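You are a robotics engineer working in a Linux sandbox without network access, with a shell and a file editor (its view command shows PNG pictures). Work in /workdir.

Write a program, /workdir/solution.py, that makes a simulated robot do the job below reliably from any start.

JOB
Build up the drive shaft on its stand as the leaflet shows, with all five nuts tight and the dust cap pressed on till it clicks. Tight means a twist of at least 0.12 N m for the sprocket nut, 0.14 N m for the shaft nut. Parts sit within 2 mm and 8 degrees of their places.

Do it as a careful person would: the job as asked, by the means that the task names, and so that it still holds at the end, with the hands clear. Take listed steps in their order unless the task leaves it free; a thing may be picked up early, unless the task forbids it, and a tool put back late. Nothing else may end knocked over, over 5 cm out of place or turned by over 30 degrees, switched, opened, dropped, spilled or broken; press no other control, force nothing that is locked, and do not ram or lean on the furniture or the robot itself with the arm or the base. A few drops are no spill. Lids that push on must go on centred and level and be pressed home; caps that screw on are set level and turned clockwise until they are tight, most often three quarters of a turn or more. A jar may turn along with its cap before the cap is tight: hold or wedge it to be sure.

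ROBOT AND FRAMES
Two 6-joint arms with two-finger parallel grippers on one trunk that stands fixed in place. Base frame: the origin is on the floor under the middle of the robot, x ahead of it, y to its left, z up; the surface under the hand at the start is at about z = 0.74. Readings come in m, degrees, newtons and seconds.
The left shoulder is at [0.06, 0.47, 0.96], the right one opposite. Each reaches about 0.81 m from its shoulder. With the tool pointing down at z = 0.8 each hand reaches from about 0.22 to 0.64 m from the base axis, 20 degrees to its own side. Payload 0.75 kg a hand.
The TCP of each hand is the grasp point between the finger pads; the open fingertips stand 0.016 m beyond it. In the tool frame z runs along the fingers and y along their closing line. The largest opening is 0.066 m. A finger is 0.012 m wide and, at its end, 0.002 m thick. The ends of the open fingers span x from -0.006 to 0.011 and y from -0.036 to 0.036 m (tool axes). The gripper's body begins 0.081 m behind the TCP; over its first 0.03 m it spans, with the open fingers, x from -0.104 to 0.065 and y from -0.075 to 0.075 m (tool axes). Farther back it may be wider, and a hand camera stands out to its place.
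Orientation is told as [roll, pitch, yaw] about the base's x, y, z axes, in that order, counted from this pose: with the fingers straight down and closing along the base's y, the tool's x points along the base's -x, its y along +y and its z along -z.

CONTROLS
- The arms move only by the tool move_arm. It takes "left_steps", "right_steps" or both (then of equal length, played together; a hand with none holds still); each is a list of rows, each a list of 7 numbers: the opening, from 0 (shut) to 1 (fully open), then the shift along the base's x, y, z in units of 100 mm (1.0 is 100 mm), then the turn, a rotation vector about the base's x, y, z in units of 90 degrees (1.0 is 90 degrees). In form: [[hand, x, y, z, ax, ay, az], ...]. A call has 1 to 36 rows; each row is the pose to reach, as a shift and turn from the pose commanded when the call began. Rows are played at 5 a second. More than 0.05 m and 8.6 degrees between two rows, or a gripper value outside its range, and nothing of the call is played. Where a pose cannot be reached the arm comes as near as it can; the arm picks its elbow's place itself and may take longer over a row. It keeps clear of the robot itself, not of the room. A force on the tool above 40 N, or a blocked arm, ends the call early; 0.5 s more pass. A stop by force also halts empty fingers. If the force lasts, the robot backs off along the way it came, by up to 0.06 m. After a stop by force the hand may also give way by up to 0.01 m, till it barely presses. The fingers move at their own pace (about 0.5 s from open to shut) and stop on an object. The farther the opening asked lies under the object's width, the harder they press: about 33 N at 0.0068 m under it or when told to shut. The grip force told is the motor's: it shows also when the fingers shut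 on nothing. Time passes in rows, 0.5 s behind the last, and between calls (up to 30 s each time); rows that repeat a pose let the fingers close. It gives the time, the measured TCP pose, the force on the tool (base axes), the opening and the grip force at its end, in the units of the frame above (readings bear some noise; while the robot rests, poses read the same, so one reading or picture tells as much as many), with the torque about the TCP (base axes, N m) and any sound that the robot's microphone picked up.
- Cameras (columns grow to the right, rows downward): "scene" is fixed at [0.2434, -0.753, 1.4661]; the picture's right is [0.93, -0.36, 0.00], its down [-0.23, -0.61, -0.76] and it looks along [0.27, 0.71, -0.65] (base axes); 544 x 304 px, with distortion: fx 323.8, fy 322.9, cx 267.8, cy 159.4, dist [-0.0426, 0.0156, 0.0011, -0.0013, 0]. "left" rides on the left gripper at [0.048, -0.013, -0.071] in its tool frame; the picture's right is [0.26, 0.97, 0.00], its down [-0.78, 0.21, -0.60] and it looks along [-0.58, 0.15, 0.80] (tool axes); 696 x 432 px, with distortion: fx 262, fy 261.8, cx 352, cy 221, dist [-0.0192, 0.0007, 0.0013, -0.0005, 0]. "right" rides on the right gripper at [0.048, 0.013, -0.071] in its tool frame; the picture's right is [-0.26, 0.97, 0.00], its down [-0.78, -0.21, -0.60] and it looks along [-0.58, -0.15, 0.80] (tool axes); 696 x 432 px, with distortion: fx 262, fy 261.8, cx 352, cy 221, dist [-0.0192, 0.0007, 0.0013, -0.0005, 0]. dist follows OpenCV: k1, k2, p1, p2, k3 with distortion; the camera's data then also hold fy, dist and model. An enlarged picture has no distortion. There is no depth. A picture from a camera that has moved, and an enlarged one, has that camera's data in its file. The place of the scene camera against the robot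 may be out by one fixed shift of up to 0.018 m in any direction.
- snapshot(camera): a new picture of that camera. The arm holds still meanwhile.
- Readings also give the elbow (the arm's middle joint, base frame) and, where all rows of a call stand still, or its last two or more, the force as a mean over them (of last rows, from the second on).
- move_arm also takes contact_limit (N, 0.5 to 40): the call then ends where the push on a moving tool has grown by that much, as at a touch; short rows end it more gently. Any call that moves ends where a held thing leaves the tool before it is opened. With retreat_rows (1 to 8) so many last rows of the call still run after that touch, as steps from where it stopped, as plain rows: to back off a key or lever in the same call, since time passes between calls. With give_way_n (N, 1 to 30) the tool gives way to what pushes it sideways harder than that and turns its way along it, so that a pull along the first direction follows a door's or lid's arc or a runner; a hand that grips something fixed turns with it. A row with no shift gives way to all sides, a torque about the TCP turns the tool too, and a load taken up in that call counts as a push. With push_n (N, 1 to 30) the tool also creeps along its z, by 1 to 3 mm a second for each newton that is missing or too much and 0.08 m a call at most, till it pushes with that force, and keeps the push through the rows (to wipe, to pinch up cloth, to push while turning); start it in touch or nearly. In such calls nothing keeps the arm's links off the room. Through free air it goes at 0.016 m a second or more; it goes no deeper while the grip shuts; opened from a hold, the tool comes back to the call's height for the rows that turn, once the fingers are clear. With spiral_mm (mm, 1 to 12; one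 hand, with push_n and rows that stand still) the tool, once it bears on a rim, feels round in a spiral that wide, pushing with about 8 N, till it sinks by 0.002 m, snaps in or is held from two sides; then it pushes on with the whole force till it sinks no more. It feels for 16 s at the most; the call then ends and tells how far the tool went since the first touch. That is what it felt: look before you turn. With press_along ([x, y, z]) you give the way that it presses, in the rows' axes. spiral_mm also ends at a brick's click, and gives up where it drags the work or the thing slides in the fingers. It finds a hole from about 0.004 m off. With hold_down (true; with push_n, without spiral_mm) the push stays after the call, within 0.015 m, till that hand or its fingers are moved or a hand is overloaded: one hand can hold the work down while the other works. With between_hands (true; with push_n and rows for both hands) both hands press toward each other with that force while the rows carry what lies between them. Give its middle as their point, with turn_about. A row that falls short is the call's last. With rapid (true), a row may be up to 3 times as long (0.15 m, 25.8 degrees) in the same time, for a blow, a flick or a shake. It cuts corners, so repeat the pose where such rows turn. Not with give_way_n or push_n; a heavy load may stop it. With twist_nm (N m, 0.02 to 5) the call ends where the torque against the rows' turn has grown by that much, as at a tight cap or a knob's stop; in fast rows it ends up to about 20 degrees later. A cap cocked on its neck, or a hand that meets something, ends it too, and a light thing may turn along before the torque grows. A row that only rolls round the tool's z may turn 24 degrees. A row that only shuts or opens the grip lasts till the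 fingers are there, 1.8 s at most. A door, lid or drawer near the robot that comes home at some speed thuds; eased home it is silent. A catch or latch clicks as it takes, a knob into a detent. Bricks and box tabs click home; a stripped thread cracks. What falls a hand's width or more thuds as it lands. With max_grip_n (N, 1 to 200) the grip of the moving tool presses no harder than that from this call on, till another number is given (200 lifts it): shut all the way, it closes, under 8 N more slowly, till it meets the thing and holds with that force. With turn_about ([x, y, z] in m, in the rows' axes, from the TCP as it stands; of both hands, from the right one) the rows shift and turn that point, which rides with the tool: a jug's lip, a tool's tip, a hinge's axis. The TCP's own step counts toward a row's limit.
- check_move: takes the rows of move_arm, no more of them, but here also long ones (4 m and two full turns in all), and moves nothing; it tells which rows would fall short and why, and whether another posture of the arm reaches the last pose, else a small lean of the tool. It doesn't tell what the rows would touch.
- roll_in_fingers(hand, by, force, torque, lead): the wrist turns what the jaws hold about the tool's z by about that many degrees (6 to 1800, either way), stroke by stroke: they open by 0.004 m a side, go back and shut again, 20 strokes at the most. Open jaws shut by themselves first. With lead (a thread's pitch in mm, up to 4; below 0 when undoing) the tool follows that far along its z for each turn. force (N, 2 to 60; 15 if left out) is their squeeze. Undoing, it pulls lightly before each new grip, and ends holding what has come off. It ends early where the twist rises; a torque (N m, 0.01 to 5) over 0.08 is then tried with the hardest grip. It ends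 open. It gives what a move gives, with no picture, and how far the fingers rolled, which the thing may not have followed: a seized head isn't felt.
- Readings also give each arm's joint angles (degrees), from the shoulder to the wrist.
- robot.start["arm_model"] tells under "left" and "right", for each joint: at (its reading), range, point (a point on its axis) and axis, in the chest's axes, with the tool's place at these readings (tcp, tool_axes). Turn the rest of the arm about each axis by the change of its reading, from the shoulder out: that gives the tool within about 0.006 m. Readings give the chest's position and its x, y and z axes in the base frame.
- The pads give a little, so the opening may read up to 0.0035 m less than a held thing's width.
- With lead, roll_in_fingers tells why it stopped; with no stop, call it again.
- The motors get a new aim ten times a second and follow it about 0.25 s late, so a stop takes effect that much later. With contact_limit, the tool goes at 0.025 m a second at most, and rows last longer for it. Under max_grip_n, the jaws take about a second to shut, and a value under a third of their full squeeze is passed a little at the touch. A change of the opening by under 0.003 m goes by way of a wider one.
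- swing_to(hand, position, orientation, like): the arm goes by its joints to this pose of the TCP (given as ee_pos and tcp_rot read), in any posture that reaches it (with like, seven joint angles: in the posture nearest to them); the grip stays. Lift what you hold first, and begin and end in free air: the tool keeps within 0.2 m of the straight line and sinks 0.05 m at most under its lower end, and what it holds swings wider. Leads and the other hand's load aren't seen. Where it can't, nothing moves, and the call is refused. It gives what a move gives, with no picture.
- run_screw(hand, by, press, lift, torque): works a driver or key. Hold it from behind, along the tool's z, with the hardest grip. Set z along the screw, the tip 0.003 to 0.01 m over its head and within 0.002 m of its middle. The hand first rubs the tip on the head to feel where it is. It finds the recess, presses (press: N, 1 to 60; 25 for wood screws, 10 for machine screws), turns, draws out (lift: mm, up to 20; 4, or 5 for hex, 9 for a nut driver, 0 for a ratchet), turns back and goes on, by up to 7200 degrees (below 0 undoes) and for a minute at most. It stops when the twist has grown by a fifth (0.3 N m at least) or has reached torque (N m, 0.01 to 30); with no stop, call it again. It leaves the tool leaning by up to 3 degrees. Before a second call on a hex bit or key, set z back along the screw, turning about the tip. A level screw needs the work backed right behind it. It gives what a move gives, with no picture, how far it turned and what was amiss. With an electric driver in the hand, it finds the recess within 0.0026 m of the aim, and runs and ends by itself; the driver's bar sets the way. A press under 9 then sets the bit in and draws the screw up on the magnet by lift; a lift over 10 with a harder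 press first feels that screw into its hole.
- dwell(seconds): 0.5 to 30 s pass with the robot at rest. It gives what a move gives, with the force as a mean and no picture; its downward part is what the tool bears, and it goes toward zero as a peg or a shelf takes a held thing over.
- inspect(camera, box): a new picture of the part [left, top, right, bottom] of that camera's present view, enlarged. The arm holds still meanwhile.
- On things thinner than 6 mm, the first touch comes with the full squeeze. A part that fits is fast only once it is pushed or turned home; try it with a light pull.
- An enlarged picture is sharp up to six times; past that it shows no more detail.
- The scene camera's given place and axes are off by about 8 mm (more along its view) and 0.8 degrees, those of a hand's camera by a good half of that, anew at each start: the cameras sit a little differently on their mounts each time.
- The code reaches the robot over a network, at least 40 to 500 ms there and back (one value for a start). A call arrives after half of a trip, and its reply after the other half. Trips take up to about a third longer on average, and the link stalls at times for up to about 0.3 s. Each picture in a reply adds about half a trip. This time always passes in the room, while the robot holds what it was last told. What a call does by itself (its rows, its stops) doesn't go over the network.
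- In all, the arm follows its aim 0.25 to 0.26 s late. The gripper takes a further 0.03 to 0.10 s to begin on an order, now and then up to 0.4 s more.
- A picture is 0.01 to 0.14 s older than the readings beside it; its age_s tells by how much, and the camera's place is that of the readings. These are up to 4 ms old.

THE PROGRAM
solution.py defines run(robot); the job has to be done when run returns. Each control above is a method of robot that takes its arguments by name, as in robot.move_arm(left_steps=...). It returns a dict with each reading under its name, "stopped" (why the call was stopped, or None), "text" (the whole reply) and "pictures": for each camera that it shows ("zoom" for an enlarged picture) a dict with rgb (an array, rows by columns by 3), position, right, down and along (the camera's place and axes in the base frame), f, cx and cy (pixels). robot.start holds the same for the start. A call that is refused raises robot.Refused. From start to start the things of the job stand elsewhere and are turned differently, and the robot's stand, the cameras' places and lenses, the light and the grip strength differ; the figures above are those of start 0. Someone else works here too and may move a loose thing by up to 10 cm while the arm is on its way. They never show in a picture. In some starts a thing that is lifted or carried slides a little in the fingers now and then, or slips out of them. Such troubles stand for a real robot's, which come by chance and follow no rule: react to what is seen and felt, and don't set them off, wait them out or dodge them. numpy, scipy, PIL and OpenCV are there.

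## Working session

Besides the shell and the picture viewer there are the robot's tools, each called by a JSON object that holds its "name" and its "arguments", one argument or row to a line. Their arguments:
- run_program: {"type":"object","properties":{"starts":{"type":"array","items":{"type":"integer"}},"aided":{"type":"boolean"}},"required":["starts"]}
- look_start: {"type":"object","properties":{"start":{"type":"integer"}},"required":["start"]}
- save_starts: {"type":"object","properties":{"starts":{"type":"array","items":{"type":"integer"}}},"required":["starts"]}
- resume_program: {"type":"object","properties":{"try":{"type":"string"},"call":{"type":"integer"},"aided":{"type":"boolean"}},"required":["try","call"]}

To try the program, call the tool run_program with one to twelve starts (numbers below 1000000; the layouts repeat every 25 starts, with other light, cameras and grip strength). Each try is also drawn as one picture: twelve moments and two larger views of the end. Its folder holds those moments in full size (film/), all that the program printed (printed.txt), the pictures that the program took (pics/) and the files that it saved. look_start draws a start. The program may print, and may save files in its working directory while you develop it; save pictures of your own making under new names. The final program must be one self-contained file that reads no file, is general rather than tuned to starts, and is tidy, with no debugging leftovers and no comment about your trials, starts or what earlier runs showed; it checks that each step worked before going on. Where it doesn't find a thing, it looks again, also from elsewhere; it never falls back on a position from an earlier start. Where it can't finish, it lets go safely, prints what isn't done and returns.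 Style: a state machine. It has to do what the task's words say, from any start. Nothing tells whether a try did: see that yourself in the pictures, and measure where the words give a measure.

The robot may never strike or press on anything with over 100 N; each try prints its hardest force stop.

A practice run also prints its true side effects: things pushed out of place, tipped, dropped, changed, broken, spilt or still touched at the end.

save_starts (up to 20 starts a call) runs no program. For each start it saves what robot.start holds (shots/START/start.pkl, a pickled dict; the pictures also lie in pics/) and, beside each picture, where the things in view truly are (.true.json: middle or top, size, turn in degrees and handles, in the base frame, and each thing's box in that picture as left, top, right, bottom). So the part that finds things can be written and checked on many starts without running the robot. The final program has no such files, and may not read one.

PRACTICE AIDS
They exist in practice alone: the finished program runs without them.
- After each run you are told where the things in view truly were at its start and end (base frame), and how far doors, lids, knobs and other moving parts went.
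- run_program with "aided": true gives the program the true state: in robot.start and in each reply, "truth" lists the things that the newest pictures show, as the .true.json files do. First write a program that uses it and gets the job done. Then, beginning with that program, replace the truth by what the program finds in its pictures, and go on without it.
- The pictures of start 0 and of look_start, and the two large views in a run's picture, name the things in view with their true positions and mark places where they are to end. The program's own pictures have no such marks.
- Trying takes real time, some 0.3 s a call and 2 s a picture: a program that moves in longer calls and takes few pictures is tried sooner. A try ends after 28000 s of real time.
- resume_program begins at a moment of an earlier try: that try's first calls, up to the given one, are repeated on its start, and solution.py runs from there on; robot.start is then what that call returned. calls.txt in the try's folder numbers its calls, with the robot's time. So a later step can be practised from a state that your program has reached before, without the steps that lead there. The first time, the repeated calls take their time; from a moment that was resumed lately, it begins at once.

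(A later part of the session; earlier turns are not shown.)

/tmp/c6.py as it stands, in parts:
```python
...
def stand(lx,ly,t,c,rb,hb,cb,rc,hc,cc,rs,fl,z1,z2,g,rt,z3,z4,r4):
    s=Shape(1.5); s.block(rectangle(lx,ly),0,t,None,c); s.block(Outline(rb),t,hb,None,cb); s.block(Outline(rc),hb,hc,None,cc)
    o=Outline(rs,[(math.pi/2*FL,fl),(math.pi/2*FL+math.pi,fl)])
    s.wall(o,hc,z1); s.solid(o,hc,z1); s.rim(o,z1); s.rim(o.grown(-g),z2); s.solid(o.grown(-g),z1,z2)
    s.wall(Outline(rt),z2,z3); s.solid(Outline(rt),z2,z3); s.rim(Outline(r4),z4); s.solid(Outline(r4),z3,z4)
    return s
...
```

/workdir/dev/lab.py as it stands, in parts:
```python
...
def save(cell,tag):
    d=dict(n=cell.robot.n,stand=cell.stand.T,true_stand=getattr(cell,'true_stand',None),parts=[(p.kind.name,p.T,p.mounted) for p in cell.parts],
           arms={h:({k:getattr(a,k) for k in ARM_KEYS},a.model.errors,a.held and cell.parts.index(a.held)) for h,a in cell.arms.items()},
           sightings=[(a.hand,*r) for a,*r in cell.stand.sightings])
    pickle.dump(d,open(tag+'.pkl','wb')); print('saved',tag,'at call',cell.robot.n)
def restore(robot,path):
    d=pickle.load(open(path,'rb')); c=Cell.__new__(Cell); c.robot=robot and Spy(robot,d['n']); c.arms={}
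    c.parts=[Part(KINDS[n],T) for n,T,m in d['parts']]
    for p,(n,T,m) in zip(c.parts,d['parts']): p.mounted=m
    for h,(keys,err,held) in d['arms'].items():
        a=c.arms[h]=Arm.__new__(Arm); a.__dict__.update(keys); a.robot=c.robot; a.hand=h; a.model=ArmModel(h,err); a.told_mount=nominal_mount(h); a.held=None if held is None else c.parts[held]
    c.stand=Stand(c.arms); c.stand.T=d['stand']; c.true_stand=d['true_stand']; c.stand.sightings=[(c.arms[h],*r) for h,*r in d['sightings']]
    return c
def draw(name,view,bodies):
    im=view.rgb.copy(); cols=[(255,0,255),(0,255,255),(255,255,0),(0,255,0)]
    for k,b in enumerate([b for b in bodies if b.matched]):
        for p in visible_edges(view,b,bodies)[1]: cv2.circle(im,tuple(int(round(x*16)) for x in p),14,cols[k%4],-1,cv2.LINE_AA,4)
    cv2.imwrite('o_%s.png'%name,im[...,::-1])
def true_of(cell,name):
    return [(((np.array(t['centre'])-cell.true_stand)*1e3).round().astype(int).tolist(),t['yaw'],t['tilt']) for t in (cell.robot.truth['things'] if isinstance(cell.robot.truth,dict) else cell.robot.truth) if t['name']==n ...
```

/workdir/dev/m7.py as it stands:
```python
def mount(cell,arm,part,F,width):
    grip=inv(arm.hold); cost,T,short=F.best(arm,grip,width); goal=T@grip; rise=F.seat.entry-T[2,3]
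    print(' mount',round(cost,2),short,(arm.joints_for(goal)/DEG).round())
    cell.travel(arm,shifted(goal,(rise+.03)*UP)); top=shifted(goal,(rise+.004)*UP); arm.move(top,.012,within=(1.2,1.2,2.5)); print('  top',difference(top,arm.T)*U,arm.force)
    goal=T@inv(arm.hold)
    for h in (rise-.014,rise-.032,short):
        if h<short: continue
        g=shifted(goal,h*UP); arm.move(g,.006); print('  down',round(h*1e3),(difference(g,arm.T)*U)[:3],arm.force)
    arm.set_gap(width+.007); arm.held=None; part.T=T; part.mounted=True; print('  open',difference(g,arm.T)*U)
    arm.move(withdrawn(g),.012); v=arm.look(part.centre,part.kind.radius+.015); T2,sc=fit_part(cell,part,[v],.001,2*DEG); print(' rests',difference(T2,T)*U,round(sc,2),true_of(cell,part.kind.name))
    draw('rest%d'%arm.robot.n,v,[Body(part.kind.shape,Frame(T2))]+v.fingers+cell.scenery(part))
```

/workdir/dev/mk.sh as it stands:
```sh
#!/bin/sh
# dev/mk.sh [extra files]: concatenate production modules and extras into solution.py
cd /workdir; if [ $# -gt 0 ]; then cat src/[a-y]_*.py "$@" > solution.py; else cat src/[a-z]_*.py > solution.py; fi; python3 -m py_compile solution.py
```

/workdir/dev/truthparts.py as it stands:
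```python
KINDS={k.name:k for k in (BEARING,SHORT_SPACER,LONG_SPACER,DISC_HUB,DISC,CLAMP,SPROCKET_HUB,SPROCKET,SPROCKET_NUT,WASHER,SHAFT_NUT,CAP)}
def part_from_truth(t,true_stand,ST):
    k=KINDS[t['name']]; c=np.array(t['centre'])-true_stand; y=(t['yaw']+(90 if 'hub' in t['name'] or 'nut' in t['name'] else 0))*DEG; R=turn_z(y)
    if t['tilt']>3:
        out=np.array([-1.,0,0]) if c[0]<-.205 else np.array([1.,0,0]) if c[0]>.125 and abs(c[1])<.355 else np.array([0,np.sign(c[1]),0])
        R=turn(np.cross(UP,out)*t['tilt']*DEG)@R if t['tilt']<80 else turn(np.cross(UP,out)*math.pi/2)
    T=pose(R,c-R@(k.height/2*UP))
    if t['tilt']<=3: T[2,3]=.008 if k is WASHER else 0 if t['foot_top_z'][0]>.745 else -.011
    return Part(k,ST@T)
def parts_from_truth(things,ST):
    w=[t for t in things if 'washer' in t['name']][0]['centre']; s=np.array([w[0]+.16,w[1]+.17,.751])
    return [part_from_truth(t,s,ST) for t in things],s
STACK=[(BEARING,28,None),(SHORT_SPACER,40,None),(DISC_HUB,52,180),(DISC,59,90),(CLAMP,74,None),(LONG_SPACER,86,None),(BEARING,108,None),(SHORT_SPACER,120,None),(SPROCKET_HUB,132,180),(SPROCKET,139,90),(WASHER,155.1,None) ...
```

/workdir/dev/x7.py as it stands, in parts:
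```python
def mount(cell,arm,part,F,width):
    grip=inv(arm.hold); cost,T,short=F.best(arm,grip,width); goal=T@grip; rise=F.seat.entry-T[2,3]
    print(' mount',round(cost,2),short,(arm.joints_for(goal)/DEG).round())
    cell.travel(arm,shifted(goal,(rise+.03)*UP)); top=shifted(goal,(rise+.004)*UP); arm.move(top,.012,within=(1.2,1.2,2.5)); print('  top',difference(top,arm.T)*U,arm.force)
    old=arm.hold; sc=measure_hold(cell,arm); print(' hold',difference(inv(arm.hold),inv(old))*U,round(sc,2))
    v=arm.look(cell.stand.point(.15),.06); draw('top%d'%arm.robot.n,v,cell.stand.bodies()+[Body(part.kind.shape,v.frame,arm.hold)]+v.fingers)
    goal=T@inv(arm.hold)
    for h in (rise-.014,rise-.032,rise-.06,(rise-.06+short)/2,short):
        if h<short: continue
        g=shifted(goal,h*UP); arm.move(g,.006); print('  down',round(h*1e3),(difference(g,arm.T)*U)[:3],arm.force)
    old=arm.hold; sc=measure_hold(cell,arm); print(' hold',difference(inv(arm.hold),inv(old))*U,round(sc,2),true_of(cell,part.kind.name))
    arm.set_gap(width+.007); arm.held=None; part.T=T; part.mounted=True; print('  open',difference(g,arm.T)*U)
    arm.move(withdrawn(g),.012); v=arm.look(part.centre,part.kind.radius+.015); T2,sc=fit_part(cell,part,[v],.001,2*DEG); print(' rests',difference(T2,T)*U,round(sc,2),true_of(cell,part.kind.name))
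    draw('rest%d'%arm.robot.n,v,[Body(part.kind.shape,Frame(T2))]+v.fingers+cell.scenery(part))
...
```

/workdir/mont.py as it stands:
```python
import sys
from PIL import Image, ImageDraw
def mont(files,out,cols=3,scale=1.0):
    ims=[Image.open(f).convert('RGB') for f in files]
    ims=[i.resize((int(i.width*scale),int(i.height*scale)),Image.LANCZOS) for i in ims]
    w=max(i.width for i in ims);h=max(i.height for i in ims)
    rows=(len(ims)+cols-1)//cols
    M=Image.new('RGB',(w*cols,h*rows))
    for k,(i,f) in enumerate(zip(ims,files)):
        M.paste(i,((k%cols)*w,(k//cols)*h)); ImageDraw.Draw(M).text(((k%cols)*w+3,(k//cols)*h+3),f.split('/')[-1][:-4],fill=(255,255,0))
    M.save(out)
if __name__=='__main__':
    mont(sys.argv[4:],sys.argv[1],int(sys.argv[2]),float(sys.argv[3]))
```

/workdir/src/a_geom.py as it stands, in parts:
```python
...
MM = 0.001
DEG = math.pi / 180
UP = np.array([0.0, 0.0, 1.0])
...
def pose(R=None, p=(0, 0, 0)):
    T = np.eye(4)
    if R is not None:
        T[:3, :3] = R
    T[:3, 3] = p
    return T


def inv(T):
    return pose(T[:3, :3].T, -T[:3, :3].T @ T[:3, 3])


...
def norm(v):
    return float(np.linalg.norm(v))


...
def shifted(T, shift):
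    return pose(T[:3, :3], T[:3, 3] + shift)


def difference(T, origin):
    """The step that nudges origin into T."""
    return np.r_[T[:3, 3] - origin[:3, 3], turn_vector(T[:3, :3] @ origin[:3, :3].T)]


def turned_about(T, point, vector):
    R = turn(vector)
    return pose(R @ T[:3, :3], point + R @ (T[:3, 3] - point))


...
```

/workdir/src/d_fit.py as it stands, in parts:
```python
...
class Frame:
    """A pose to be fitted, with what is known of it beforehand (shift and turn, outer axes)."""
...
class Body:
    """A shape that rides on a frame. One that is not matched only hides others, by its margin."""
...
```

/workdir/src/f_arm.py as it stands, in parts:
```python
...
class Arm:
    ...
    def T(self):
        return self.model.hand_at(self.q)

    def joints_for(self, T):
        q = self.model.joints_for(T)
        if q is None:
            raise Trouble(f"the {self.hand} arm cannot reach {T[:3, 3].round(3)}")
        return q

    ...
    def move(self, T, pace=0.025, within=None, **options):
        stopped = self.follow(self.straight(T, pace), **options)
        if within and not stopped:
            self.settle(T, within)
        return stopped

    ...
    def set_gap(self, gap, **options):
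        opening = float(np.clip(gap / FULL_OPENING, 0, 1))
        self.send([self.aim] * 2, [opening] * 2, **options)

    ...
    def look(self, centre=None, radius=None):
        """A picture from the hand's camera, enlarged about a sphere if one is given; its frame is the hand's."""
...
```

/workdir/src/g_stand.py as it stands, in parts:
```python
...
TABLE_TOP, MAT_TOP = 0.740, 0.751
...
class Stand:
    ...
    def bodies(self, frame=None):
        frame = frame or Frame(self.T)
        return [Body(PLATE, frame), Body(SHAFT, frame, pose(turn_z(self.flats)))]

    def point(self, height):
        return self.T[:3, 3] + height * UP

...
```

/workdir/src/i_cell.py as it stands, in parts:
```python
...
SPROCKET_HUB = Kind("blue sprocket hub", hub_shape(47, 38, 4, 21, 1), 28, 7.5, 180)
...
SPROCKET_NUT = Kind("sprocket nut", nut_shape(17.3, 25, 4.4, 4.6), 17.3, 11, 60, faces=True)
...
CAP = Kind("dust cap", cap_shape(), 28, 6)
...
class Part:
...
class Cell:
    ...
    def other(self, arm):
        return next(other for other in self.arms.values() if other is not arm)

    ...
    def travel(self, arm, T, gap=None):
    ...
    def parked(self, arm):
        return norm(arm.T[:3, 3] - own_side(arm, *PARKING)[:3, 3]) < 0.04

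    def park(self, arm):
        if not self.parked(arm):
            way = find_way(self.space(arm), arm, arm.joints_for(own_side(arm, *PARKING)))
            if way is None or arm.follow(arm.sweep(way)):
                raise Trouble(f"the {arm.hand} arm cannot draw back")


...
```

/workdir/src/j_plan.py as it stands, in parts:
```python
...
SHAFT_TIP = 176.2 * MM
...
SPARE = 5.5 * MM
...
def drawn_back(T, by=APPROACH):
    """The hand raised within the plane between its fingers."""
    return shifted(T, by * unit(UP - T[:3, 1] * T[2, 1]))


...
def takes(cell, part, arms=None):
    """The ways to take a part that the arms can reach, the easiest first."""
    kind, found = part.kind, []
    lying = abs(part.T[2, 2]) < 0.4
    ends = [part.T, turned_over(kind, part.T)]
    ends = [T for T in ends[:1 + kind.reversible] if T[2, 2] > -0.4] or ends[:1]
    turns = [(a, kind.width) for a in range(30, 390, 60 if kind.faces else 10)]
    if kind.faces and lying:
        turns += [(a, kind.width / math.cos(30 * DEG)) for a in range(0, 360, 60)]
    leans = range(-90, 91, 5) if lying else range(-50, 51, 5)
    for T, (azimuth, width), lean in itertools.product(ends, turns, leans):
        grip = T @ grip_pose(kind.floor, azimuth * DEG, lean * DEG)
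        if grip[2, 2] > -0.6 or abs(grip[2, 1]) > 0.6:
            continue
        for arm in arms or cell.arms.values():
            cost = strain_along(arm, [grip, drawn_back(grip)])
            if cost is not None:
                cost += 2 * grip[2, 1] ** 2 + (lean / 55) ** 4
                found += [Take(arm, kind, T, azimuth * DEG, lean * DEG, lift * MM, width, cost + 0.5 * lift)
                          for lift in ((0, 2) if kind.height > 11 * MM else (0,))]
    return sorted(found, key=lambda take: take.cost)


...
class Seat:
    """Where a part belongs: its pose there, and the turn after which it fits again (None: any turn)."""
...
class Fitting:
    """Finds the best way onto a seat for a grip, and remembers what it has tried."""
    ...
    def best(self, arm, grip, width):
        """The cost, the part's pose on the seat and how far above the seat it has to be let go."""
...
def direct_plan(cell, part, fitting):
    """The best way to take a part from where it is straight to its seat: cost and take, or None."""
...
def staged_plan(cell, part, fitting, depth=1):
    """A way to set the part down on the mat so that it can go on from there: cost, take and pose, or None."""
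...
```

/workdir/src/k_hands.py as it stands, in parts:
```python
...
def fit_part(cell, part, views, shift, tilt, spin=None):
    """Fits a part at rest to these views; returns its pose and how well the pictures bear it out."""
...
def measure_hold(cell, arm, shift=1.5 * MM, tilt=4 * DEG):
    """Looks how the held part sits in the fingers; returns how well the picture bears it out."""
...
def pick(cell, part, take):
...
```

{"name": "run_program", "arguments": {
  "starts": [1,7],
  "aided": true
}}

```text
start 1: the program ran to its end; ended at 267 s after 142 calls; force stops 0; side effects: none; picture: runs/018_start1/film.png
truly, at the start (base frame, m): ball bearing middle [0.644, 0.163, 0.752], turned 20.0 degrees; short spacer middle [0.638, 0.247, 0.752], turned -53.0 degrees; red disc hub middle [0.545, 0.261, 0.762], turned -66.0 degrees; brake disc middle [0.584, 0.44, 0.758], turned 42.0 degrees; clamp plate middle [0.282, 0.149, 0.754], turned -166.0 degrees; long spacer middle [0.319, 0.237, 0.762], turned 161.0 degrees; ball bearing middle [0.338, 0.345, 0.757], turned -149.0 degrees; short spacer middle [0.446, 0.25, 0.757], turned 123.0 degrees; blue sprocket hub middle [0.607, -0.052, 0.762], turned 102.0 degrees; chain sprocket middle [0.591, -0.239, 0.758], turned 54.0 degrees; shaft washer middle [0.34, -0.059, 0.76], turned -99.0 degrees; sprocket nut middle [0.641, 0.06, 0.752], turned 99.0 degrees; sprocket nut middle [0.379, 0.11, 0.763], turned -96.0 degrees; sprocket nut middle [0.447, -0.129, 0.763], turned -73.0 degrees; sprocket nut middle [0.389, 0.012, 0.763], turned 102.0 degrees; shaft nut middle [0.283, -0.149, 0.751], turned 35.0 degrees
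truly, at the end (base frame, m): ball bearing middle [0.644, 0.163, 0.752], turned 20.0 degrees; short spacer middle [0.638, 0.247, 0.752], turned -52.0 degrees; red disc hub middle [0.5, 0.111, 0.814], turned -90.0 degrees; brake disc middle [0.501, 0.111, 0.817], turned -90.0 degrees; clamp plate middle [0.5, 0.111, 0.831], turned -91.0 degrees; long spacer middle [0.319, 0.237, 0.762], turned 161.0 degrees; ball bearing middle [0.5, 0.111, 0.785], turned -170.0 degrees; short spacer middle [0.5, 0.111, 0.797], turned 90.0 degrees; blue sprocket hub middle [0.607, -0.052, 0.762], turned 102.0 degrees; chain sprocket middle [0.591, -0.239, 0.758], turned 54.0 degrees; shaft washer middle [0.34, -0.059, 0.76], turned -99.0 degrees; sprocket nut middle [0.641, 0.06, 0.752], turned 99.0 degrees; sprocket nut middle [0.379, 0.11, 0.763], turned -96.0 degrees; sprocket nut middle [0.447, -0.129, 0.763], turned -73.0 degrees; sprocket nut middle [0.389, 0.012, 0.763], turned 102.0 degrees; shaft nut middle [0.283, -0.149, 0.751], turned 35.0 degrees
 disc hub 0.7 left 35 256
 seen [-1.1   1.12  0.96  0.07 -0.23  0.13] 0.61
   [ 1.64 -2.12 -0.37] [-0.05  0.58 -0.46] 1
 gap 0.0275 22.9 [-0.04  0.48 -0.26  0.3   0.13  0.29]
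 hold [-0.93 -0.08  0.35 -0.25 -0.22 -0.3 ] 0.61 0.0275
 mount 0.35 0.0 [-49.  38.  85.  44.  40. -73.]
  top [-0.22  1.14 -2.02  0.15  0.12 -0.18] [-3.7  4.6 -3. ]
 hold [ 0.03 -0.   -0.01  0.   -0.1   0.01] 0.61
  down 110 [-0.07 -0.71 -0.45] [-0.6 -0.4  1.6]
  down 92 [-0.19 -0.43  0.63] [-0.8 -0.9  2. ]
  down 64 [ 0.26 -0.84  0.32] [ 0.  -0.9  1.6]
  down 32 [ 0.43 -0.42 -0.16] [1.1 1.1 1.7]
  down 0 [-0.29 -0.28 -0.88] [-4.   2.8  4.1]
 hold [-0.04 -0.02 -0.02  0.01 -0.01  0.01] 0.54 [([0, 0, 63], -90.0, 0)]
  open [-1.    1.06 -0.73  0.11  0.26 -0.06]
 rests [-0.53  0.38  0.77 -0.05 -0.13  0.32] 0.61 [([0, 0, 63], -90.0, 0)]
saved s52 at call 94
brake disc 0.75 left 35 340
 seen [-1.71  1.5   1.22  0.1  -0.08 -0.4 ] 0.66
   [-2.87  0.09 -1.94] [0.47 0.32 0.43] 3
 gap 0.0449 23.3 [ 0.32  0.87  0.12  0.07 -0.2   0.38]
 hold [-0.89 -0.37 -0.34  0.04  0.18 -0.37] 0.59 0.0449
 mount 0.36 0.0 [-33.  37.  88. -36.  35.  72.]
  top [ 0.53  0.95  0.93 -0.13  0.01  0.18] [ 1.3 -0.9 -2.8]
 hold [ 0.04 -0.02  0.02 -0.05  0.01 -0.12] 0.59
  down 103 [1.47 0.23 0.04] [-0.7  0.7 -0.8]
  down 85 [ 0.35 -0.62 -0.58] [ 1.  -0.2  0.7]
  down 57 [ 0.73 -0.77  1.31] [-1.5  0.8 -0.7]
  down 29 [-0.34  0.5  -0.43] [-1.2  0.2 -0.5]
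  down 0 [-0.62 -0.52 -1.15] [ 1.6 -0.3 -0.9]
 hold [-0.    0.01 -0.02  0.04 -0.01 -0.01] 0.58 [([1, 0, 67], -90.0, 0)]
  open [-0.41 -0.52 -0.85  0.04  0.12  0.06]
 rests [0.62 0.86 0.54 0.03 0.01 0.03] 0.69 [([1, 0, 66], -90.0, 0)]
saved s59 at call 117
clamp plate 0.88 left -45 426
 seen [ 0.38  0.01 -1.83 -0.22 -0.31 -0.1 ] 0.74
   [-0.49  0.01 -2.81] [ 0.92  2.46 -1.57] 6
 gap 0.0248 23.3 [ 1.87  2.29 -1.16 -0.14 -0.32  0.15]
 hold [0.84 0.03 1.39 0.69 1.68 0.  ] 0.77 0.0248
 mount 0.37 0.0 [-25.  50.  64. -44.  71. -72.]
  top [-0.23  0.88 -1.77 -0.1  -0.18 -0.38] [ 1.5 -0.3  1. ]
 hold [ 0.31 -0.24 -0.68 -1.18 -1.24 -0.  ] 0.72
  down 88 [0.27 0.11 0.32] [ 0.5 -0.6  1.6]
  down 70 [-0.6  -0.25 -7.14] [-0.4  2.8  9.4]
  down 42 [ 0.36 -0.14  2.61] [-0.5  1.   4.4]
  down 21 [ 0.6  -0.28  2.28] [-1.2  1.   3.4]
  down 0 [ 0.19 -0.37 -0.6 ] [-1.8  2.8  4.6]
 hold [ 0.15 -0.04  0.5  -1.93 -5.06 -0.  ] 0.42 [([0, 0, 81], -92.0, 4)]
  open [-1.14  0.41  0.54  0.27  0.35 -0.23]
 rests [-0.97  0.38 -1.77  0.42 -1.03  0.  ] 0.68 [([0, 0, 80], -91.0, 0)]
saved s74 at call 142

start 7: the program ran to its end; ended at 238 s after 139 calls; force stops 0; side effects: none; picture: runs/018_start7/film.png
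truly, at the start (base frame, m): ball bearing middle [0.328, 0.249, 0.753], turned -162.0 degrees; short spacer middle [0.316, 0.089, 0.746], turned -57.0 degrees; red disc hub middle [0.404, 0.376, 0.762], turned -116.0 degrees; brake disc middle [0.669, 0.394, 0.758], turned -92.0 degrees; clamp plate middle [0.461, 0.278, 0.757], turned -140.0 degrees; long spacer middle [0.71, 0.238, 0.752], turned 82.0 degrees; ball bearing middle [0.572, 0.41, 0.757], turned 97.0 degrees; short spacer middle [0.398, 0.202, 0.757], turned -44.0 degrees; blue sprocket hub middle [0.6, -0.094, 0.762], turned -71.0 degrees; chain sprocket middle [0.535, -0.34, 0.754], turned -159.0 degrees; shaft washer middle [0.39, -0.109, 0.76], turned -99.0 degrees; sprocket nut middle [0.348, -0.212, 0.763], turned 8.0 degrees; sprocket nut middle [0.324, -0.092, 0.752], turned -127.0 degrees; sprocket nut middle [0.464, -0.002, 0.763], turned 166.0 degrees; sprocket nut middle [0.5, -0.039, 0.763], turned 67.0 degrees; shaft nut middle [0.349, -0.019, 0.756], turned -80.0 degrees
truly, at the end (base frame, m): ball bearing middle [0.328, 0.249, 0.753], turned -162.0 degrees; short spacer middle [0.55, 0.061, 0.797], turned 20.0 degrees; red disc hub middle [0.55, 0.061, 0.814], turned -90.0 degrees; brake disc middle [0.55, 0.061, 0.817], turned 180.0 degrees; clamp plate middle [0.55, 0.061, 0.831], turned -72.0 degrees; long spacer middle [0.71, 0.238, 0.752], turned 82.0 degrees; ball bearing middle [0.55, 0.061, 0.785], turned 102.0 degrees; short spacer middle [0.398, 0.202, 0.757], turned -44.0 degrees; blue sprocket hub middle [0.6, -0.094, 0.762], turned -71.0 degrees; chain sprocket middle [0.535, -0.34, 0.754], turned -159.0 degrees; shaft washer middle [0.39, -0.109, 0.76], turned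 -99.0 degrees; sprocket nut middle [0.348, -0.212, 0.763], turned 8.0 degrees; sprocket nut middle [0.324, -0.092, 0.752], turned -127.0 degrees; sprocket nut middle [0.464, -0.002, 0.763], turned 166.0 degrees; sprocket nut middle [0.5, -0.039, 0.763], turned 67.0 degrees; shaft nut middle [0.349, -0.019, 0.756], turned -80.0 degrees
hub 1.11 left 35 262
 seen [-0.2   0.68  1.3   0.07  0.03  0.24] 0.59
   [ 2.85 -0.92 -0.27] [ 0.43  0.19 -0.2 ] 1
 gap 0.0267 33.1 [ 0.11  0.36 -0.07  0.    0.01 -0.43]
 hold [-0.33  0.5   0.16 -0.14 -0.08  0.31] 0.59 0.0267
 mount 0.32 0.0 [-35.  48.  67. -29.  38.  54.]
  top [ 0.26  0.48  0.91 -0.04 -0.22 -0.06] [ 2.  -1.2 -4.4]
 hold [-0.04  0.04  0.16 -0.06 -0.03 -0.04] 0.56
  down 110 [-1.05  1.06 -4.14] [ 0.3 -0.4  1.9]
  down 92 [-0.02  0.4  -0.26] [1.  0.  1.4]
  down 64 [ 0.08  0.06 -0.36] [1.  0.4 1.5]
  down 32 [ 0.02  0.03 -0.93] [-0.2  0.3  1.5]
  down 0 [ 0.19 -0.05 -1.24] [ 2.  -0.8  1.5]
 hold [ 0.04 -0.09 -0.14  0.08 -0.03 -0.26] 0.49 [([0, 0, 63], -90.0, 0)]
  open [ 0.7  -0.07 -0.26 -0.08 -0.05 -0.07]
 rests [-0.08  0.59  1.24 -0.06  0.01  0.39] 0.54 [([0, 0, 63], -90.0, 0)]
saved s52 at call 99
brake disc 0.59 left 35 340
 seen [-0.82  1.11  2.29 -0.08 -0.14 -0.09] 0.62
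   [-2.76  2.22 -2.82] [0.81 0.41 0.79] 1
 gap 0.0459 33.8 [ 0.91  0.71  0.69 -0.13 -0.07  0.  ]
 hold [ 0.96 -1.49 -0.76 -0.16  0.04  0.05] 0.52 0.0459
 mount 0.32 0.0 [-36.  45.  71. -23.  32.  39.]
  top [ 0.47  0.07 -2.24  0.21  0.17  0.45] [ 0.6 -0.6 -0.3]
 hold [-0.04  0.13  0.03  0.03  0.02 -0.05] 0.56
  down 103 [-0.53 -1.27  0.35] [-0.2  0.7 -0.4]
  down 85 [-0.05 -0.82  0.71] [-0.4  0.9 -0.9]
  down 57 [-0.02  1.22 -1.08] [ 0.2 -0.1 -0.1]
  down 29 [1.37 0.63 0.22] [0.6 0.1 0. ]
  down 0 [ 0.1 -0.2 -1.4] [-0.6  0.1  0. ]
 hold [ 0.1  -0.02  0.04  0.01 -0.02 -0.05] 0.53 [([0, 0, 67], 180.0, 0)]
  open [-0.23 -0.46 -1.15  0.18  0.11 -0.27]
 rests [-0.05  0.87  1.22  0.1   0.07 -0.1 ] 0.62 [([0, 0, 66], 180.0, 0)]
saved s59 at call 119
clamp plate 0.83 left 35 411
 seen [ 0.17 -0.34  0.48  0.94  0.28 -0.  ] 0.58
   [ 1.46  0.24 -0.37] [ 1.46  0.24 -0.37] 0
 gap 0.0251 32.6 [ 0.17 -0.12 -0.32  0.39 -0.03 -0.14]
 hold [-0.08 -0.8  -0.03 -0.07 -0.11  0.  ] 0.66 0.0251
 mount 0.23 0.0 [-47.  46.  66.  31.  40. -56.]
  top [-0.24 -0.84  1.98 -0.12  0.17 -0.16] [-2.1  2.3 -0.7]
 hold [ 0.09  0.09  0.14  0.02 -0.07  0.  ] 0.63
  down 88 [-0.3  -0.92  0.66] [ 0.1 -1.3  1.5]
  down 70 [-0.82 -0.53 -0.05] [ 3.  -1.7  1.6]
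  down 42 [-0.95 -0.51 -2.  ] [ 0.8 -0.4  2.2]
  down 21 [-1.03 -0.51 -0.85] [ 2.4 -1.5  1.7]
  down 0 [-0.75 -0.45 -1.69] [ 3.4 -0.9  2.7]
 hold [ 0.03  0.16  0.01  0.44 -0.03  0.  ] 0.5 [([-1, 0, 81], -71.0, 1)]
  open [-0.01  1.16 -0.71 -0.1   0.54  0.36]
 rests [ 0.6   0.81  0.54  0.03  1.08 -0.  ] 0.58 [([0, 0, 80], -72.0, 0)]
saved s74 at call 139
```

```bash
cd /workdir; ls -ld --time-style=full-iso runs/018*/cal.pkl runs/018*/film.png
```

```text
-rw-r--r-- 1 agent agent 1816825 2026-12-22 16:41:53.457810516 +0000 runs/018_start1/cal.pkl
-rw-r--r-- 1 agent agent 1409533 1970-01-01 00:00:00.000000000 +0000 runs/018_start1/film.png
-rw-r--r-- 1 agent agent 1816825 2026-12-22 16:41:51.285331183 +0000 runs/018_start7/cal.pkl
-rw-r--r-- 1 agent agent 1385786 1970-01-01 00:00:00.000000000 +0000 runs/018_start7/film.png
```

```bash
cd /workdir
python3 - <<'E'
p='/workdir/dev/x7.py'; s=open(p).read()
s=s[:s.index("def run")]
s=s.replace("""    old=arm.hold; sc=measure_hold(cell,arm); print(' hold',difference(inv(arm.hold),inv(old))*U,round(sc,2))
    v=arm.look(cell.stand.point(.15),.06); draw('top%d'%arm.robot.n,v,cell.stand.bodies()+[Body(part.kind.shape,v.frame,arm.hold)]+v.fingers)
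""","").replace("""    old=arm.hold; sc=measure_hold(cell,arm); print(' hold',difference(inv(arm.hold),inv(old))*U,round(sc,2),true_of(cell,part.kind.name))
""","").replace("(rise-.014,rise-.032,rise-.06,(rise-.06+short)/2,short)","(rise-.014,rise-.032,short)")
open('/workdir/dev/m7.py','w').write(s)
E
cat > dev/x8.py <<'E'
def run(robot):
    cell=restore(robot,'/workdir/runs/018_start1/s74.pkl')
    for k,z,per in STACK[5:10]:
        seat=Seat(cell.stand.T@pose(None,[0,0,z*MM]),per,MAT_TOP+SHAFT_TIP); P=[p for p in cell.parts if p.kind is k and not p.mounted]; p=max(P,key=lambda p:p.T[2,2])
        F=Fitting(cell,p,seat); c,take=direct_plan(cell,p,F); print(k.name,round(c,2),take.arm.hand,round(take.lean/DEG))
        if not cell.parked(cell.other(take.arm)): cell.park(cell.other(take.arm)); F=Fitting(cell,p,seat)
        pick(cell,p,take); mount(cell,take.arm,p,F,take.width); save(cell,'s%d'%z)
E
dev/mk.sh dev/truthparts.py dev/lab.py dev/m7.py dev/x8.py
```

```text
(no output)
```

{"name": "resume_program", "arguments": {
  "try": "018_start1",
  "call": 142,
  "aided": true
}}

```text
start 1: the program crashed; ended at 370 s after 51 calls; force stops 0; side effects: none; picture: runs/019_start1/film.png
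truly, at the start (base frame, m): ball bearing middle [0.644, 0.163, 0.752], turned 20.0 degrees; short spacer middle [0.638, 0.247, 0.752], turned -53.0 degrees; red disc hub middle [0.545, 0.261, 0.762], turned -66.0 degrees; brake disc middle [0.584, 0.44, 0.758], turned 42.0 degrees; clamp plate middle [0.282, 0.149, 0.754], turned -166.0 degrees; long spacer middle [0.319, 0.237, 0.762], turned 161.0 degrees; ball bearing middle [0.338, 0.345, 0.757], turned -149.0 degrees; short spacer middle [0.446, 0.25, 0.757], turned 123.0 degrees; blue sprocket hub middle [0.607, -0.052, 0.762], turned 102.0 degrees; chain sprocket middle [0.591, -0.239, 0.758], turned 54.0 degrees; shaft washer middle [0.34, -0.059, 0.76], turned -99.0 degrees; sprocket nut middle [0.641, 0.06, 0.752], turned 99.0 degrees; sprocket nut middle [0.379, 0.11, 0.763], turned -96.0 degrees; sprocket nut middle [0.447, -0.129, 0.763], turned -73.0 degrees; sprocket nut middle [0.389, 0.012, 0.763], turned 102.0 degrees; shaft nut middle [0.283, -0.149, 0.751], turned 35.0 degrees
truly, at the end (base frame, m): ball bearing middle [0.5, 0.111, 0.865], turned 38.0 degrees; short spacer middle [0.5, 0.111, 0.877], turned -151.0 degrees; red disc hub middle [0.5, 0.111, 0.814], turned -90.0 degrees; brake disc middle [0.501, 0.111, 0.817], turned -90.0 degrees; clamp plate middle [0.5, 0.111, 0.831], turned -92.0 degrees; long spacer middle [0.5, 0.111, 0.848], turned -117.0 degrees; ball bearing middle [0.5, 0.111, 0.785], turned -170.0 degrees; short spacer middle [0.501, 0.111, 0.797], turned 90.0 degrees; blue sprocket hub middle [0.607, -0.052, 0.762], turned 102.0 degrees; chain sprocket middle [0.591, -0.239, 0.758], turned 54.0 degrees; shaft washer middle [0.34, -0.059, 0.76], turned -99.0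 degrees; sprocket nut middle [0.379, 0.11, 0.763], turned -96.0 degrees; sprocket nut middle [0.447, -0.129, 0.763], turned -73.0 degrees; sprocket nut middle [0.389, 0.012, 0.763], turned 102.0 degrees; shaft nut middle [0.283, -0.149, 0.751], turned 34.0 degrees; dust cap middle [0.47, -0.088, 0.762], turned 76.0 degrees
long spacer 0.5 left -40
 seen [-0.21  0.06  0.58 -0.07 -0.1   0.  ] 0.82
   [ 0.21 -1.68 -0.11] [ 0.21 -1.68 -0.11] 0
 gap 0.0237 23.0 [ 0.54 -0.96  0.51 -0.11  0.   -0.04]
 hold [ 0.16  0.22 -0.61  0.17  0.17 -0.  ] 0.83 0.0237
 mount 0.22 0.0 [-27.  43.  73. -43.  61. -79.]
  top [ 0.67  0.39  0.72  0.11 -0.17 -0.06] [ 1.9 -1.1  0.2]
  down 76 [ 1.91  0.71 -0.27] [0.3 0.3 2.2]
  down 58 [-0.56  0.01 -8.03] [-3.   2.8  8.9]
  down 0 [-0.12  0.17 -0.82] [-1.1  3.   9.5]
  open [ 1.31 -1.39  7.54 -0.57  0.31 -0.07]
 rests [-0.6   0.88  0.27  0.2  -0.16  0.  ] 0.72 [([0, 0, 97], -117.0, 0)]
saved s86 at call 157
ball bearing 1.13 left 45
 seen [-0.86  1.61  0.97 -0.02  0.02  0.01] 0.65
   [-0.32  0.48 -1.81] [-0.55  0.19  1.13] 1
 gap 0.0385 23.2 [-1.49  0.77  1.28  0.33  0.09 -0.17]
 hold [ 0.71 -0.75 -1.31 -0.24  0.33  0.  ] 0.69 0.0385
 mount 0.13 0.0 [-52.  33.  89.  59.  41. -86.]
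  top [ 0.45 -0.87  1.97  0.19 -0.27 -0.09] [ 0.   0.  -0.3]
  down 54 [-0.14 -0.39 -0.77] [ 0.9 -1.   1.8]
  down 36 [-0.   -0.08 -0.36] [ 0.  -0.8  3.2]
  down 0 [-0.45 -0.53 -1.15] [-0.8  1.6  3.7]
  open [-0.12 -0.81  0.77 -0.19  0.31 -0.08]
 rests [-0.16  0.69  1.02 -0.03 -0.01 -0.  ] 0.63 [([0, 0, 114], 39.0, 0), ([0, 0, 34], -170.0, 0)]
saved s108 at call 173
short spacer 2.38 left -50
 seen [-1.34  0.99  1.13  0.05  0.03 -0.04] 0.77
   [ 2.59  0.38 -2.03] [ 1.06  1.14 -0.05] 1
 gap 0.0233 23.0 [ 0.93 -0.32  1.34  0.05 -0.1  -0.05]
 hold [-0.17 -0.05 -1.79 -0.21 -0.11  0.  ] 0.72 0.0233
 mount 0.28 0.0015 [-23.  48.  64. -50.  76. -71.]
  top [-0.24  0.19 -2.5   0.14  0.13  0.26] [-4.9  2.1 -2.2]
  down 42 [ 0.45 -0.2  -0.06] [0.8 0.9 2.4]
  down 24 [-0.41 -0.43 -7.9 ] [-0.9  3.3  8.6]
  down 2 [-0.13 -0.53 -0.04] [-2.8  3.4  8.1]
  open [-1.58  1.26  0.26  0.37  0.17 -0.61]
 rests [-0.19  0.87  0.57 -0.08 -0.06  0.  ] 0.75 [([0, 0, 126], -151.0, 0), ([1, 0, 46], 90.0, 0)]
saved s120 at call 193
Traceback (most recent call last):
  File "solution.py", line 1655, in run
    F=Fitting(cell,p,seat); c,take=direct_plan(cell,p,F); print(k.name,round(c,2),take.arm.hand,round(take.lean/DEG))
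                            ^^^^^^
TypeError: cannot unpack non-iterable NoneType object
```

```bash
cd /workdir && sed -i 's/arm.move(g,.006);/arm.move(g,.006,learn=False);/' dev/m7.py && cat >> dev/m7.py <<'E'
def set_down(cell,arm,part,T,width):
    goal=T@inv(arm.hold); cell.travel(arm,drawn_back(goal)); arm.move(shifted(goal,.002*UP),.012); arm.move(goal,learn=False); print('  set',(difference(goal,arm.T)*U)[:3])
    arm.set_gap(width+2*SPARE); part.T=arm.T@arm.hold; arm.held=None; arm.move(drawn_back(goal),.012)
    part.T=T; v=arm.look(part.centre,part.kind.radius+.012); part.T,sc=fit_part(cell,part,[v],.002,2*DEG); print(' rests',difference(part.T,T)*U,round(sc,2))
def do(cell,p,seat,mounter=mount):
    for n in range(3):
        F=Fitting(cell,p,seat); d=direct_plan(cell,p,F)
        if d is None and not all(cell.parked(a) for a in cell.arms.values()):
            for a in cell.arms.values(): cell.park(a)
            F=Fitting(cell,p,seat); d=direct_plan(cell,p,F)
        if d: break
        c,take,T=staged_plan(cell,p,F); print('stage',p.kind.name,round(c,2),take.arm.hand,round(take.lean/DEG),T[:3,3]); pick(cell,p,take); set_down(cell,take.arm,p,T,take.width)
    c,take=d; print(p.kind.name,round(c,2),take.arm.hand,round(take.lean/DEG))
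    if not cell.parked(cell.other(take.arm)): cell.park(cell.other(take.arm)); F=Fitting(cell,p,seat)
    pick(cell,p,take); mounter(cell,take.arm,p,F,take.width)
E
cat > dev/x8.py <<'E'
def run(robot):
    cell=restore(robot,'/workdir/runs/019_start1/s120.pkl')
    cell.parts.append(Part(CAP,cell.stand.T@pose(None,[-.03,-.199,0])))
    for k,z,per in STACK[8:10]:
        seat=Seat(cell.stand.T@pose(None,[0,0,z*MM]),per,MAT_TOP+SHAFT_TIP); P=[p for p in cell.parts if p.kind is k and not p.mounted]; p=max(P,key=lambda p:p.T[2,2])
        do(cell,p,seat); save(cell,'s%d'%z)
E
dev/mk.sh dev/truthparts.py dev/lab.py dev/m7.py dev/x8.py
```

```text
(no output)
```

{"name": "resume_program", "arguments": {
  "try": "019_start1",
  "call": 193,
  "aided": true
}}

```text
start 1: the program ran to its end; ended at 468 s after 49 calls; force stops 0; side effects: none; picture: runs/020_start1/film.png
truly, at the start (base frame, m): ball bearing middle [0.644, 0.163, 0.752], turned 20.0 degrees; short spacer middle [0.638, 0.247, 0.752], turned -53.0 degrees; red disc hub middle [0.545, 0.261, 0.762], turned -66.0 degrees; brake disc middle [0.584, 0.44, 0.758], turned 42.0 degrees; clamp plate middle [0.282, 0.149, 0.754], turned -166.0 degrees; long spacer middle [0.319, 0.237, 0.762], turned 161.0 degrees; ball bearing middle [0.338, 0.345, 0.757], turned -149.0 degrees; short spacer middle [0.446, 0.25, 0.757], turned 123.0 degrees; blue sprocket hub middle [0.607, -0.052, 0.762], turned 102.0 degrees; chain sprocket middle [0.591, -0.239, 0.758], turned 54.0 degrees; shaft washer middle [0.34, -0.059, 0.76], turned -99.0 degrees; sprocket nut middle [0.641, 0.06, 0.752], turned 99.0 degrees; sprocket nut middle [0.379, 0.11, 0.763], turned -96.0 degrees; sprocket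 nut middle [0.447, -0.129, 0.763], turned -73.0 degrees; sprocket nut middle [0.389, 0.012, 0.763], turned 102.0 degrees; shaft nut middle [0.283, -0.149, 0.751], turned 35.0 degrees
truly, at the end (base frame, m): red disc hub middle [0.5, 0.111, 0.814], turned -90.0 degrees; brake disc middle [0.501, 0.111, 0.817], turned -90.0 degrees; clamp plate middle [0.5, 0.111, 0.831], turned -92.0 degrees; long spacer middle [0.5, 0.111, 0.848], turned -117.0 degrees; blue sprocket hub middle [0.5, 0.111, 0.894], turned 90.0 degrees; chain sprocket middle [0.5, 0.11, 0.897], turned 0.0 degrees; shaft washer middle [0.34, -0.059, 0.76], turned -99.0 degrees; sprocket nut middle [0.641, 0.06, 0.752], turned 99.0 degrees; sprocket nut middle [0.379, 0.11, 0.763], turned -96.0 degrees; sprocket nut middle [0.447, -0.129, 0.763], turned -73.0 degrees; sprocket nut middle [0.389, 0.012, 0.763], turned 102.0 degrees; shaft nut middle [0.283, -0.149, 0.751], turned 34.0 degrees; dust cap middle [0.47, -0.088, 0.762], turned 76.0 degrees; shaft stand middle [0.5, 0.111, 0.839], turned -90.0 degrees; drive shaft job board middle [0.46, 0.111, 0.749], turned -90.0 degrees; drive shaft leaflet middle [0.81, 0.032, 0.873], turned -92.0 degrees
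stage blue sprocket hub 5.96 right 35 [ 0.38 -0.19  0.75]
 seen [ 0.46 -0.19  2.16 -0.23  0.18 -0.37] 0.54
   [-2.74  3.62 -0.51] [-0.31 -1.   -1.19] 1
 gap 0.0278 23.0 [-0.71 -0.72 -1.04 -0.04  0.08  0.28]
 hold [-1.   -0.8   0.66  0.41 -0.45  0.09] 0.47 0.0278
  set [ 0.66  1.87 -1.71]
 rests [-0.81 -1.69  1.73 -0.5  -0.11 -0.11] 0.52
blue sprocket hub 3.26 right -50
 seen [-0.74 -1.06 -0.65  0.31  0.32 -0.08] 0.66
   [-3.36 -1.2   0.2 ] [-0.43 -0.29  0.29] 1
 gap 0.0272 22.6 [ 0.05  0.05  0.08 -0.51  0.1  -0.49]
 hold [-0.27 -0.35 -0.5   0.14  0.35  0.65] 0.56 0.0272
 mount 2.25 0.0 [ 49.  56.  43.  25.  37. 147.]
  top [-0.9  -0.53 -1.54  0.24  0.14  0.01] [12.7 14.1 -2.4]
  down 30 [-0.17 -0.23 -3.46] [5.6 5.7 0.4]
  down 12 [ 0.29 -0.34 -8.82] [4.3 4.7 3.3]
  down 0 [  0.14  -1.84 -21.08] [-5.4 -5.9  3.6]
  open [ -2.9    0.95 -17.27  -1.31   1.15   0.87]
 rests [-1.43  0.62  0.95  0.25 -0.03  0.04] 0.54 [([0, 0, 143], 90.0, 0)]
saved s132 at call 223
chain sprocket 2.24 right 50
 seen [ 0.68  0.27  2.09 -0.17 -0.11 -0.22] 0.5
   [ 0.69 -4.31 -2.76] [ 0.03  0.33 -0.35] 3
 gap 0.0448 22.5 [ 0.17  0.43 -0.33 -0.1   0.13  0.06]
 hold [-0.16  0.33 -0.55 -0.16 -0.03  0.29] 0.5 0.0448
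 mount 1.36 0.0 [ 58.  56.  43. -26.  36.  35.]
  top [ 0.2   0.43  1.6  -0.05  0.04  0.11] [ 1.6  2.6 -1.3]
  down 23 [ 0.85  0.49 -1.22] [0.8 1.7 0.2]
  down 5 [-0.04  0.7  -1.  ] [0.4 0.7 0. ]
  down 0 [-0.42  0.58 -1.95] [ 0.7  0.4 -0.5]
  open [-0.04 -0.4  -1.69  0.11  0.05  0.03]
 rests [ 0.35 -0.12  0.64 -0.1   0.37 -0.25] 0.45 [([0, -1, 146], 0.0, 0)]
saved s139 at call 242
```

View /workdir/runs/020_start1/film.png

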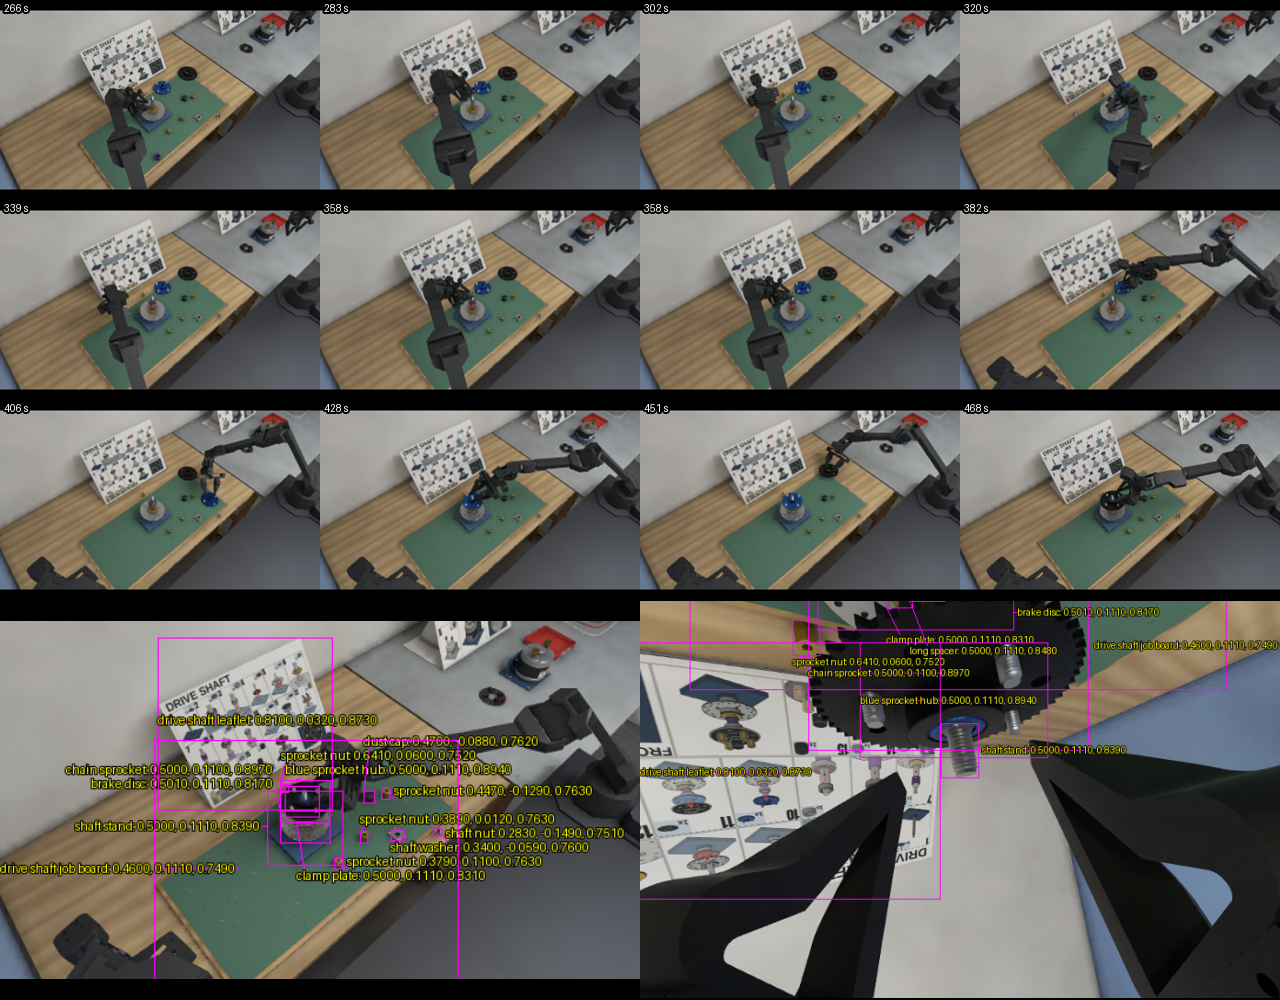

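```bash
cd /workdir; sed -n '215,224p' runs/020_start1/calls.txt; python3 mont.py /tmp/m.png 3 0.8 runs/020_start1/o_*{21,22,23,24}?.png; ls runs/020_start1/
```

```text
215 418.5 s move_arm
216 419.8 s move_arm
217 420.9 s move_arm
218 422.7 s move_arm
219 424.7 s move_arm
220 426.8 s move_arm
221 428.2 s move_arm
222 429.9 s move_arm
223 430.1 s inspect
224 438.8 s move_arm
calls.txt
film
film.png
o_hold201.png
o_hold214.png
o_hold233.png
o_pre196.png
o_pre209.png
o_pre226.png
o_rest223.png
o_rest242.png
pics
printed.txt
s132.pkl
s139.pkl
solution.py
```

```bash
cd /workdir
sed -i 's/cost += 2 \* grip\[2, 1\] \*\* 2 + (lean \/ 55) \*\* 4/cost += 2 * grip[2, 1] ** 2 + (lean \/ 55) ** 4 + 1.5 * (lean < 0)/' src/j_plan.py
cat > dev/x9.py <<'E'
def nut_on(cell,arm,part,F,width):
    grip=inv(arm.hold); cost,T,short=F.best(arm,grip,width); T=turned_about(T,T[:3,3],[0,0,30*DEG]); goal=T@grip; rise=F.seat.entry-T[2,3]
    print(' mount',round(cost,2),short,(arm.joints_for(goal)/DEG).round())
    cell.travel(arm,shifted(goal,(rise+.03)*UP)); top=shifted(goal,(rise+.004)*UP); arm.move(top,.012,within=(.7,.7,2)); print('  top',difference(top,arm.T)*U,arm.force)
    v=arm.look(T[:3,3]+.015*UP,.03); draw('top%d'%arm.robot.n,v,[Body(SPROCKET_HUB.shape,Frame(cell.hub.T)),Body(part.kind.shape,v.frame,arm.hold)]+v.fingers)
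    for h in (rise-.002,rise-.006,rise-.010,rise-.014):
        g=shifted(goal,h*UP); arm.move(g,.003,learn=False); print('  down',round(h*1e3),(difference(g,arm.T)*U)[:3],arm.force)
    v=arm.look(T[:3,3]+.015*UP,.03); draw('low%d'%arm.robot.n,v,[Body(SPROCKET_HUB.shape,Frame(cell.hub.T)),Body(part.kind.shape,v.frame,arm.hold)]+v.fingers)
    print(true_of(cell,'sprocket nut')); print(arm.reply['text']); cell.T=T
def run(robot):
    cell=restore(robot,'/workdir/runs/020_start1/s139.pkl')
    cell.hub=[p for p in cell.parts if p.kind is SPROCKET_HUB][0]
    cell.park(cell.arms['right'])
    seat=Seat(cell.stand.T@pose(None,[0,.038,.142]),None,MAT_TOP+.153)
    p=min([p for p in cell.parts if p.kind is SPROCKET_NUT],key=lambda p:norm(p.centre-[.38,.11,.76]))
    do(cell,p,seat,nut_on); p.T=cell.T; save(cell,'n1')
E
dev/mk.sh dev/truthparts.py dev/lab.py dev/m7.py dev/x9.py
```

```text
(no output)
```

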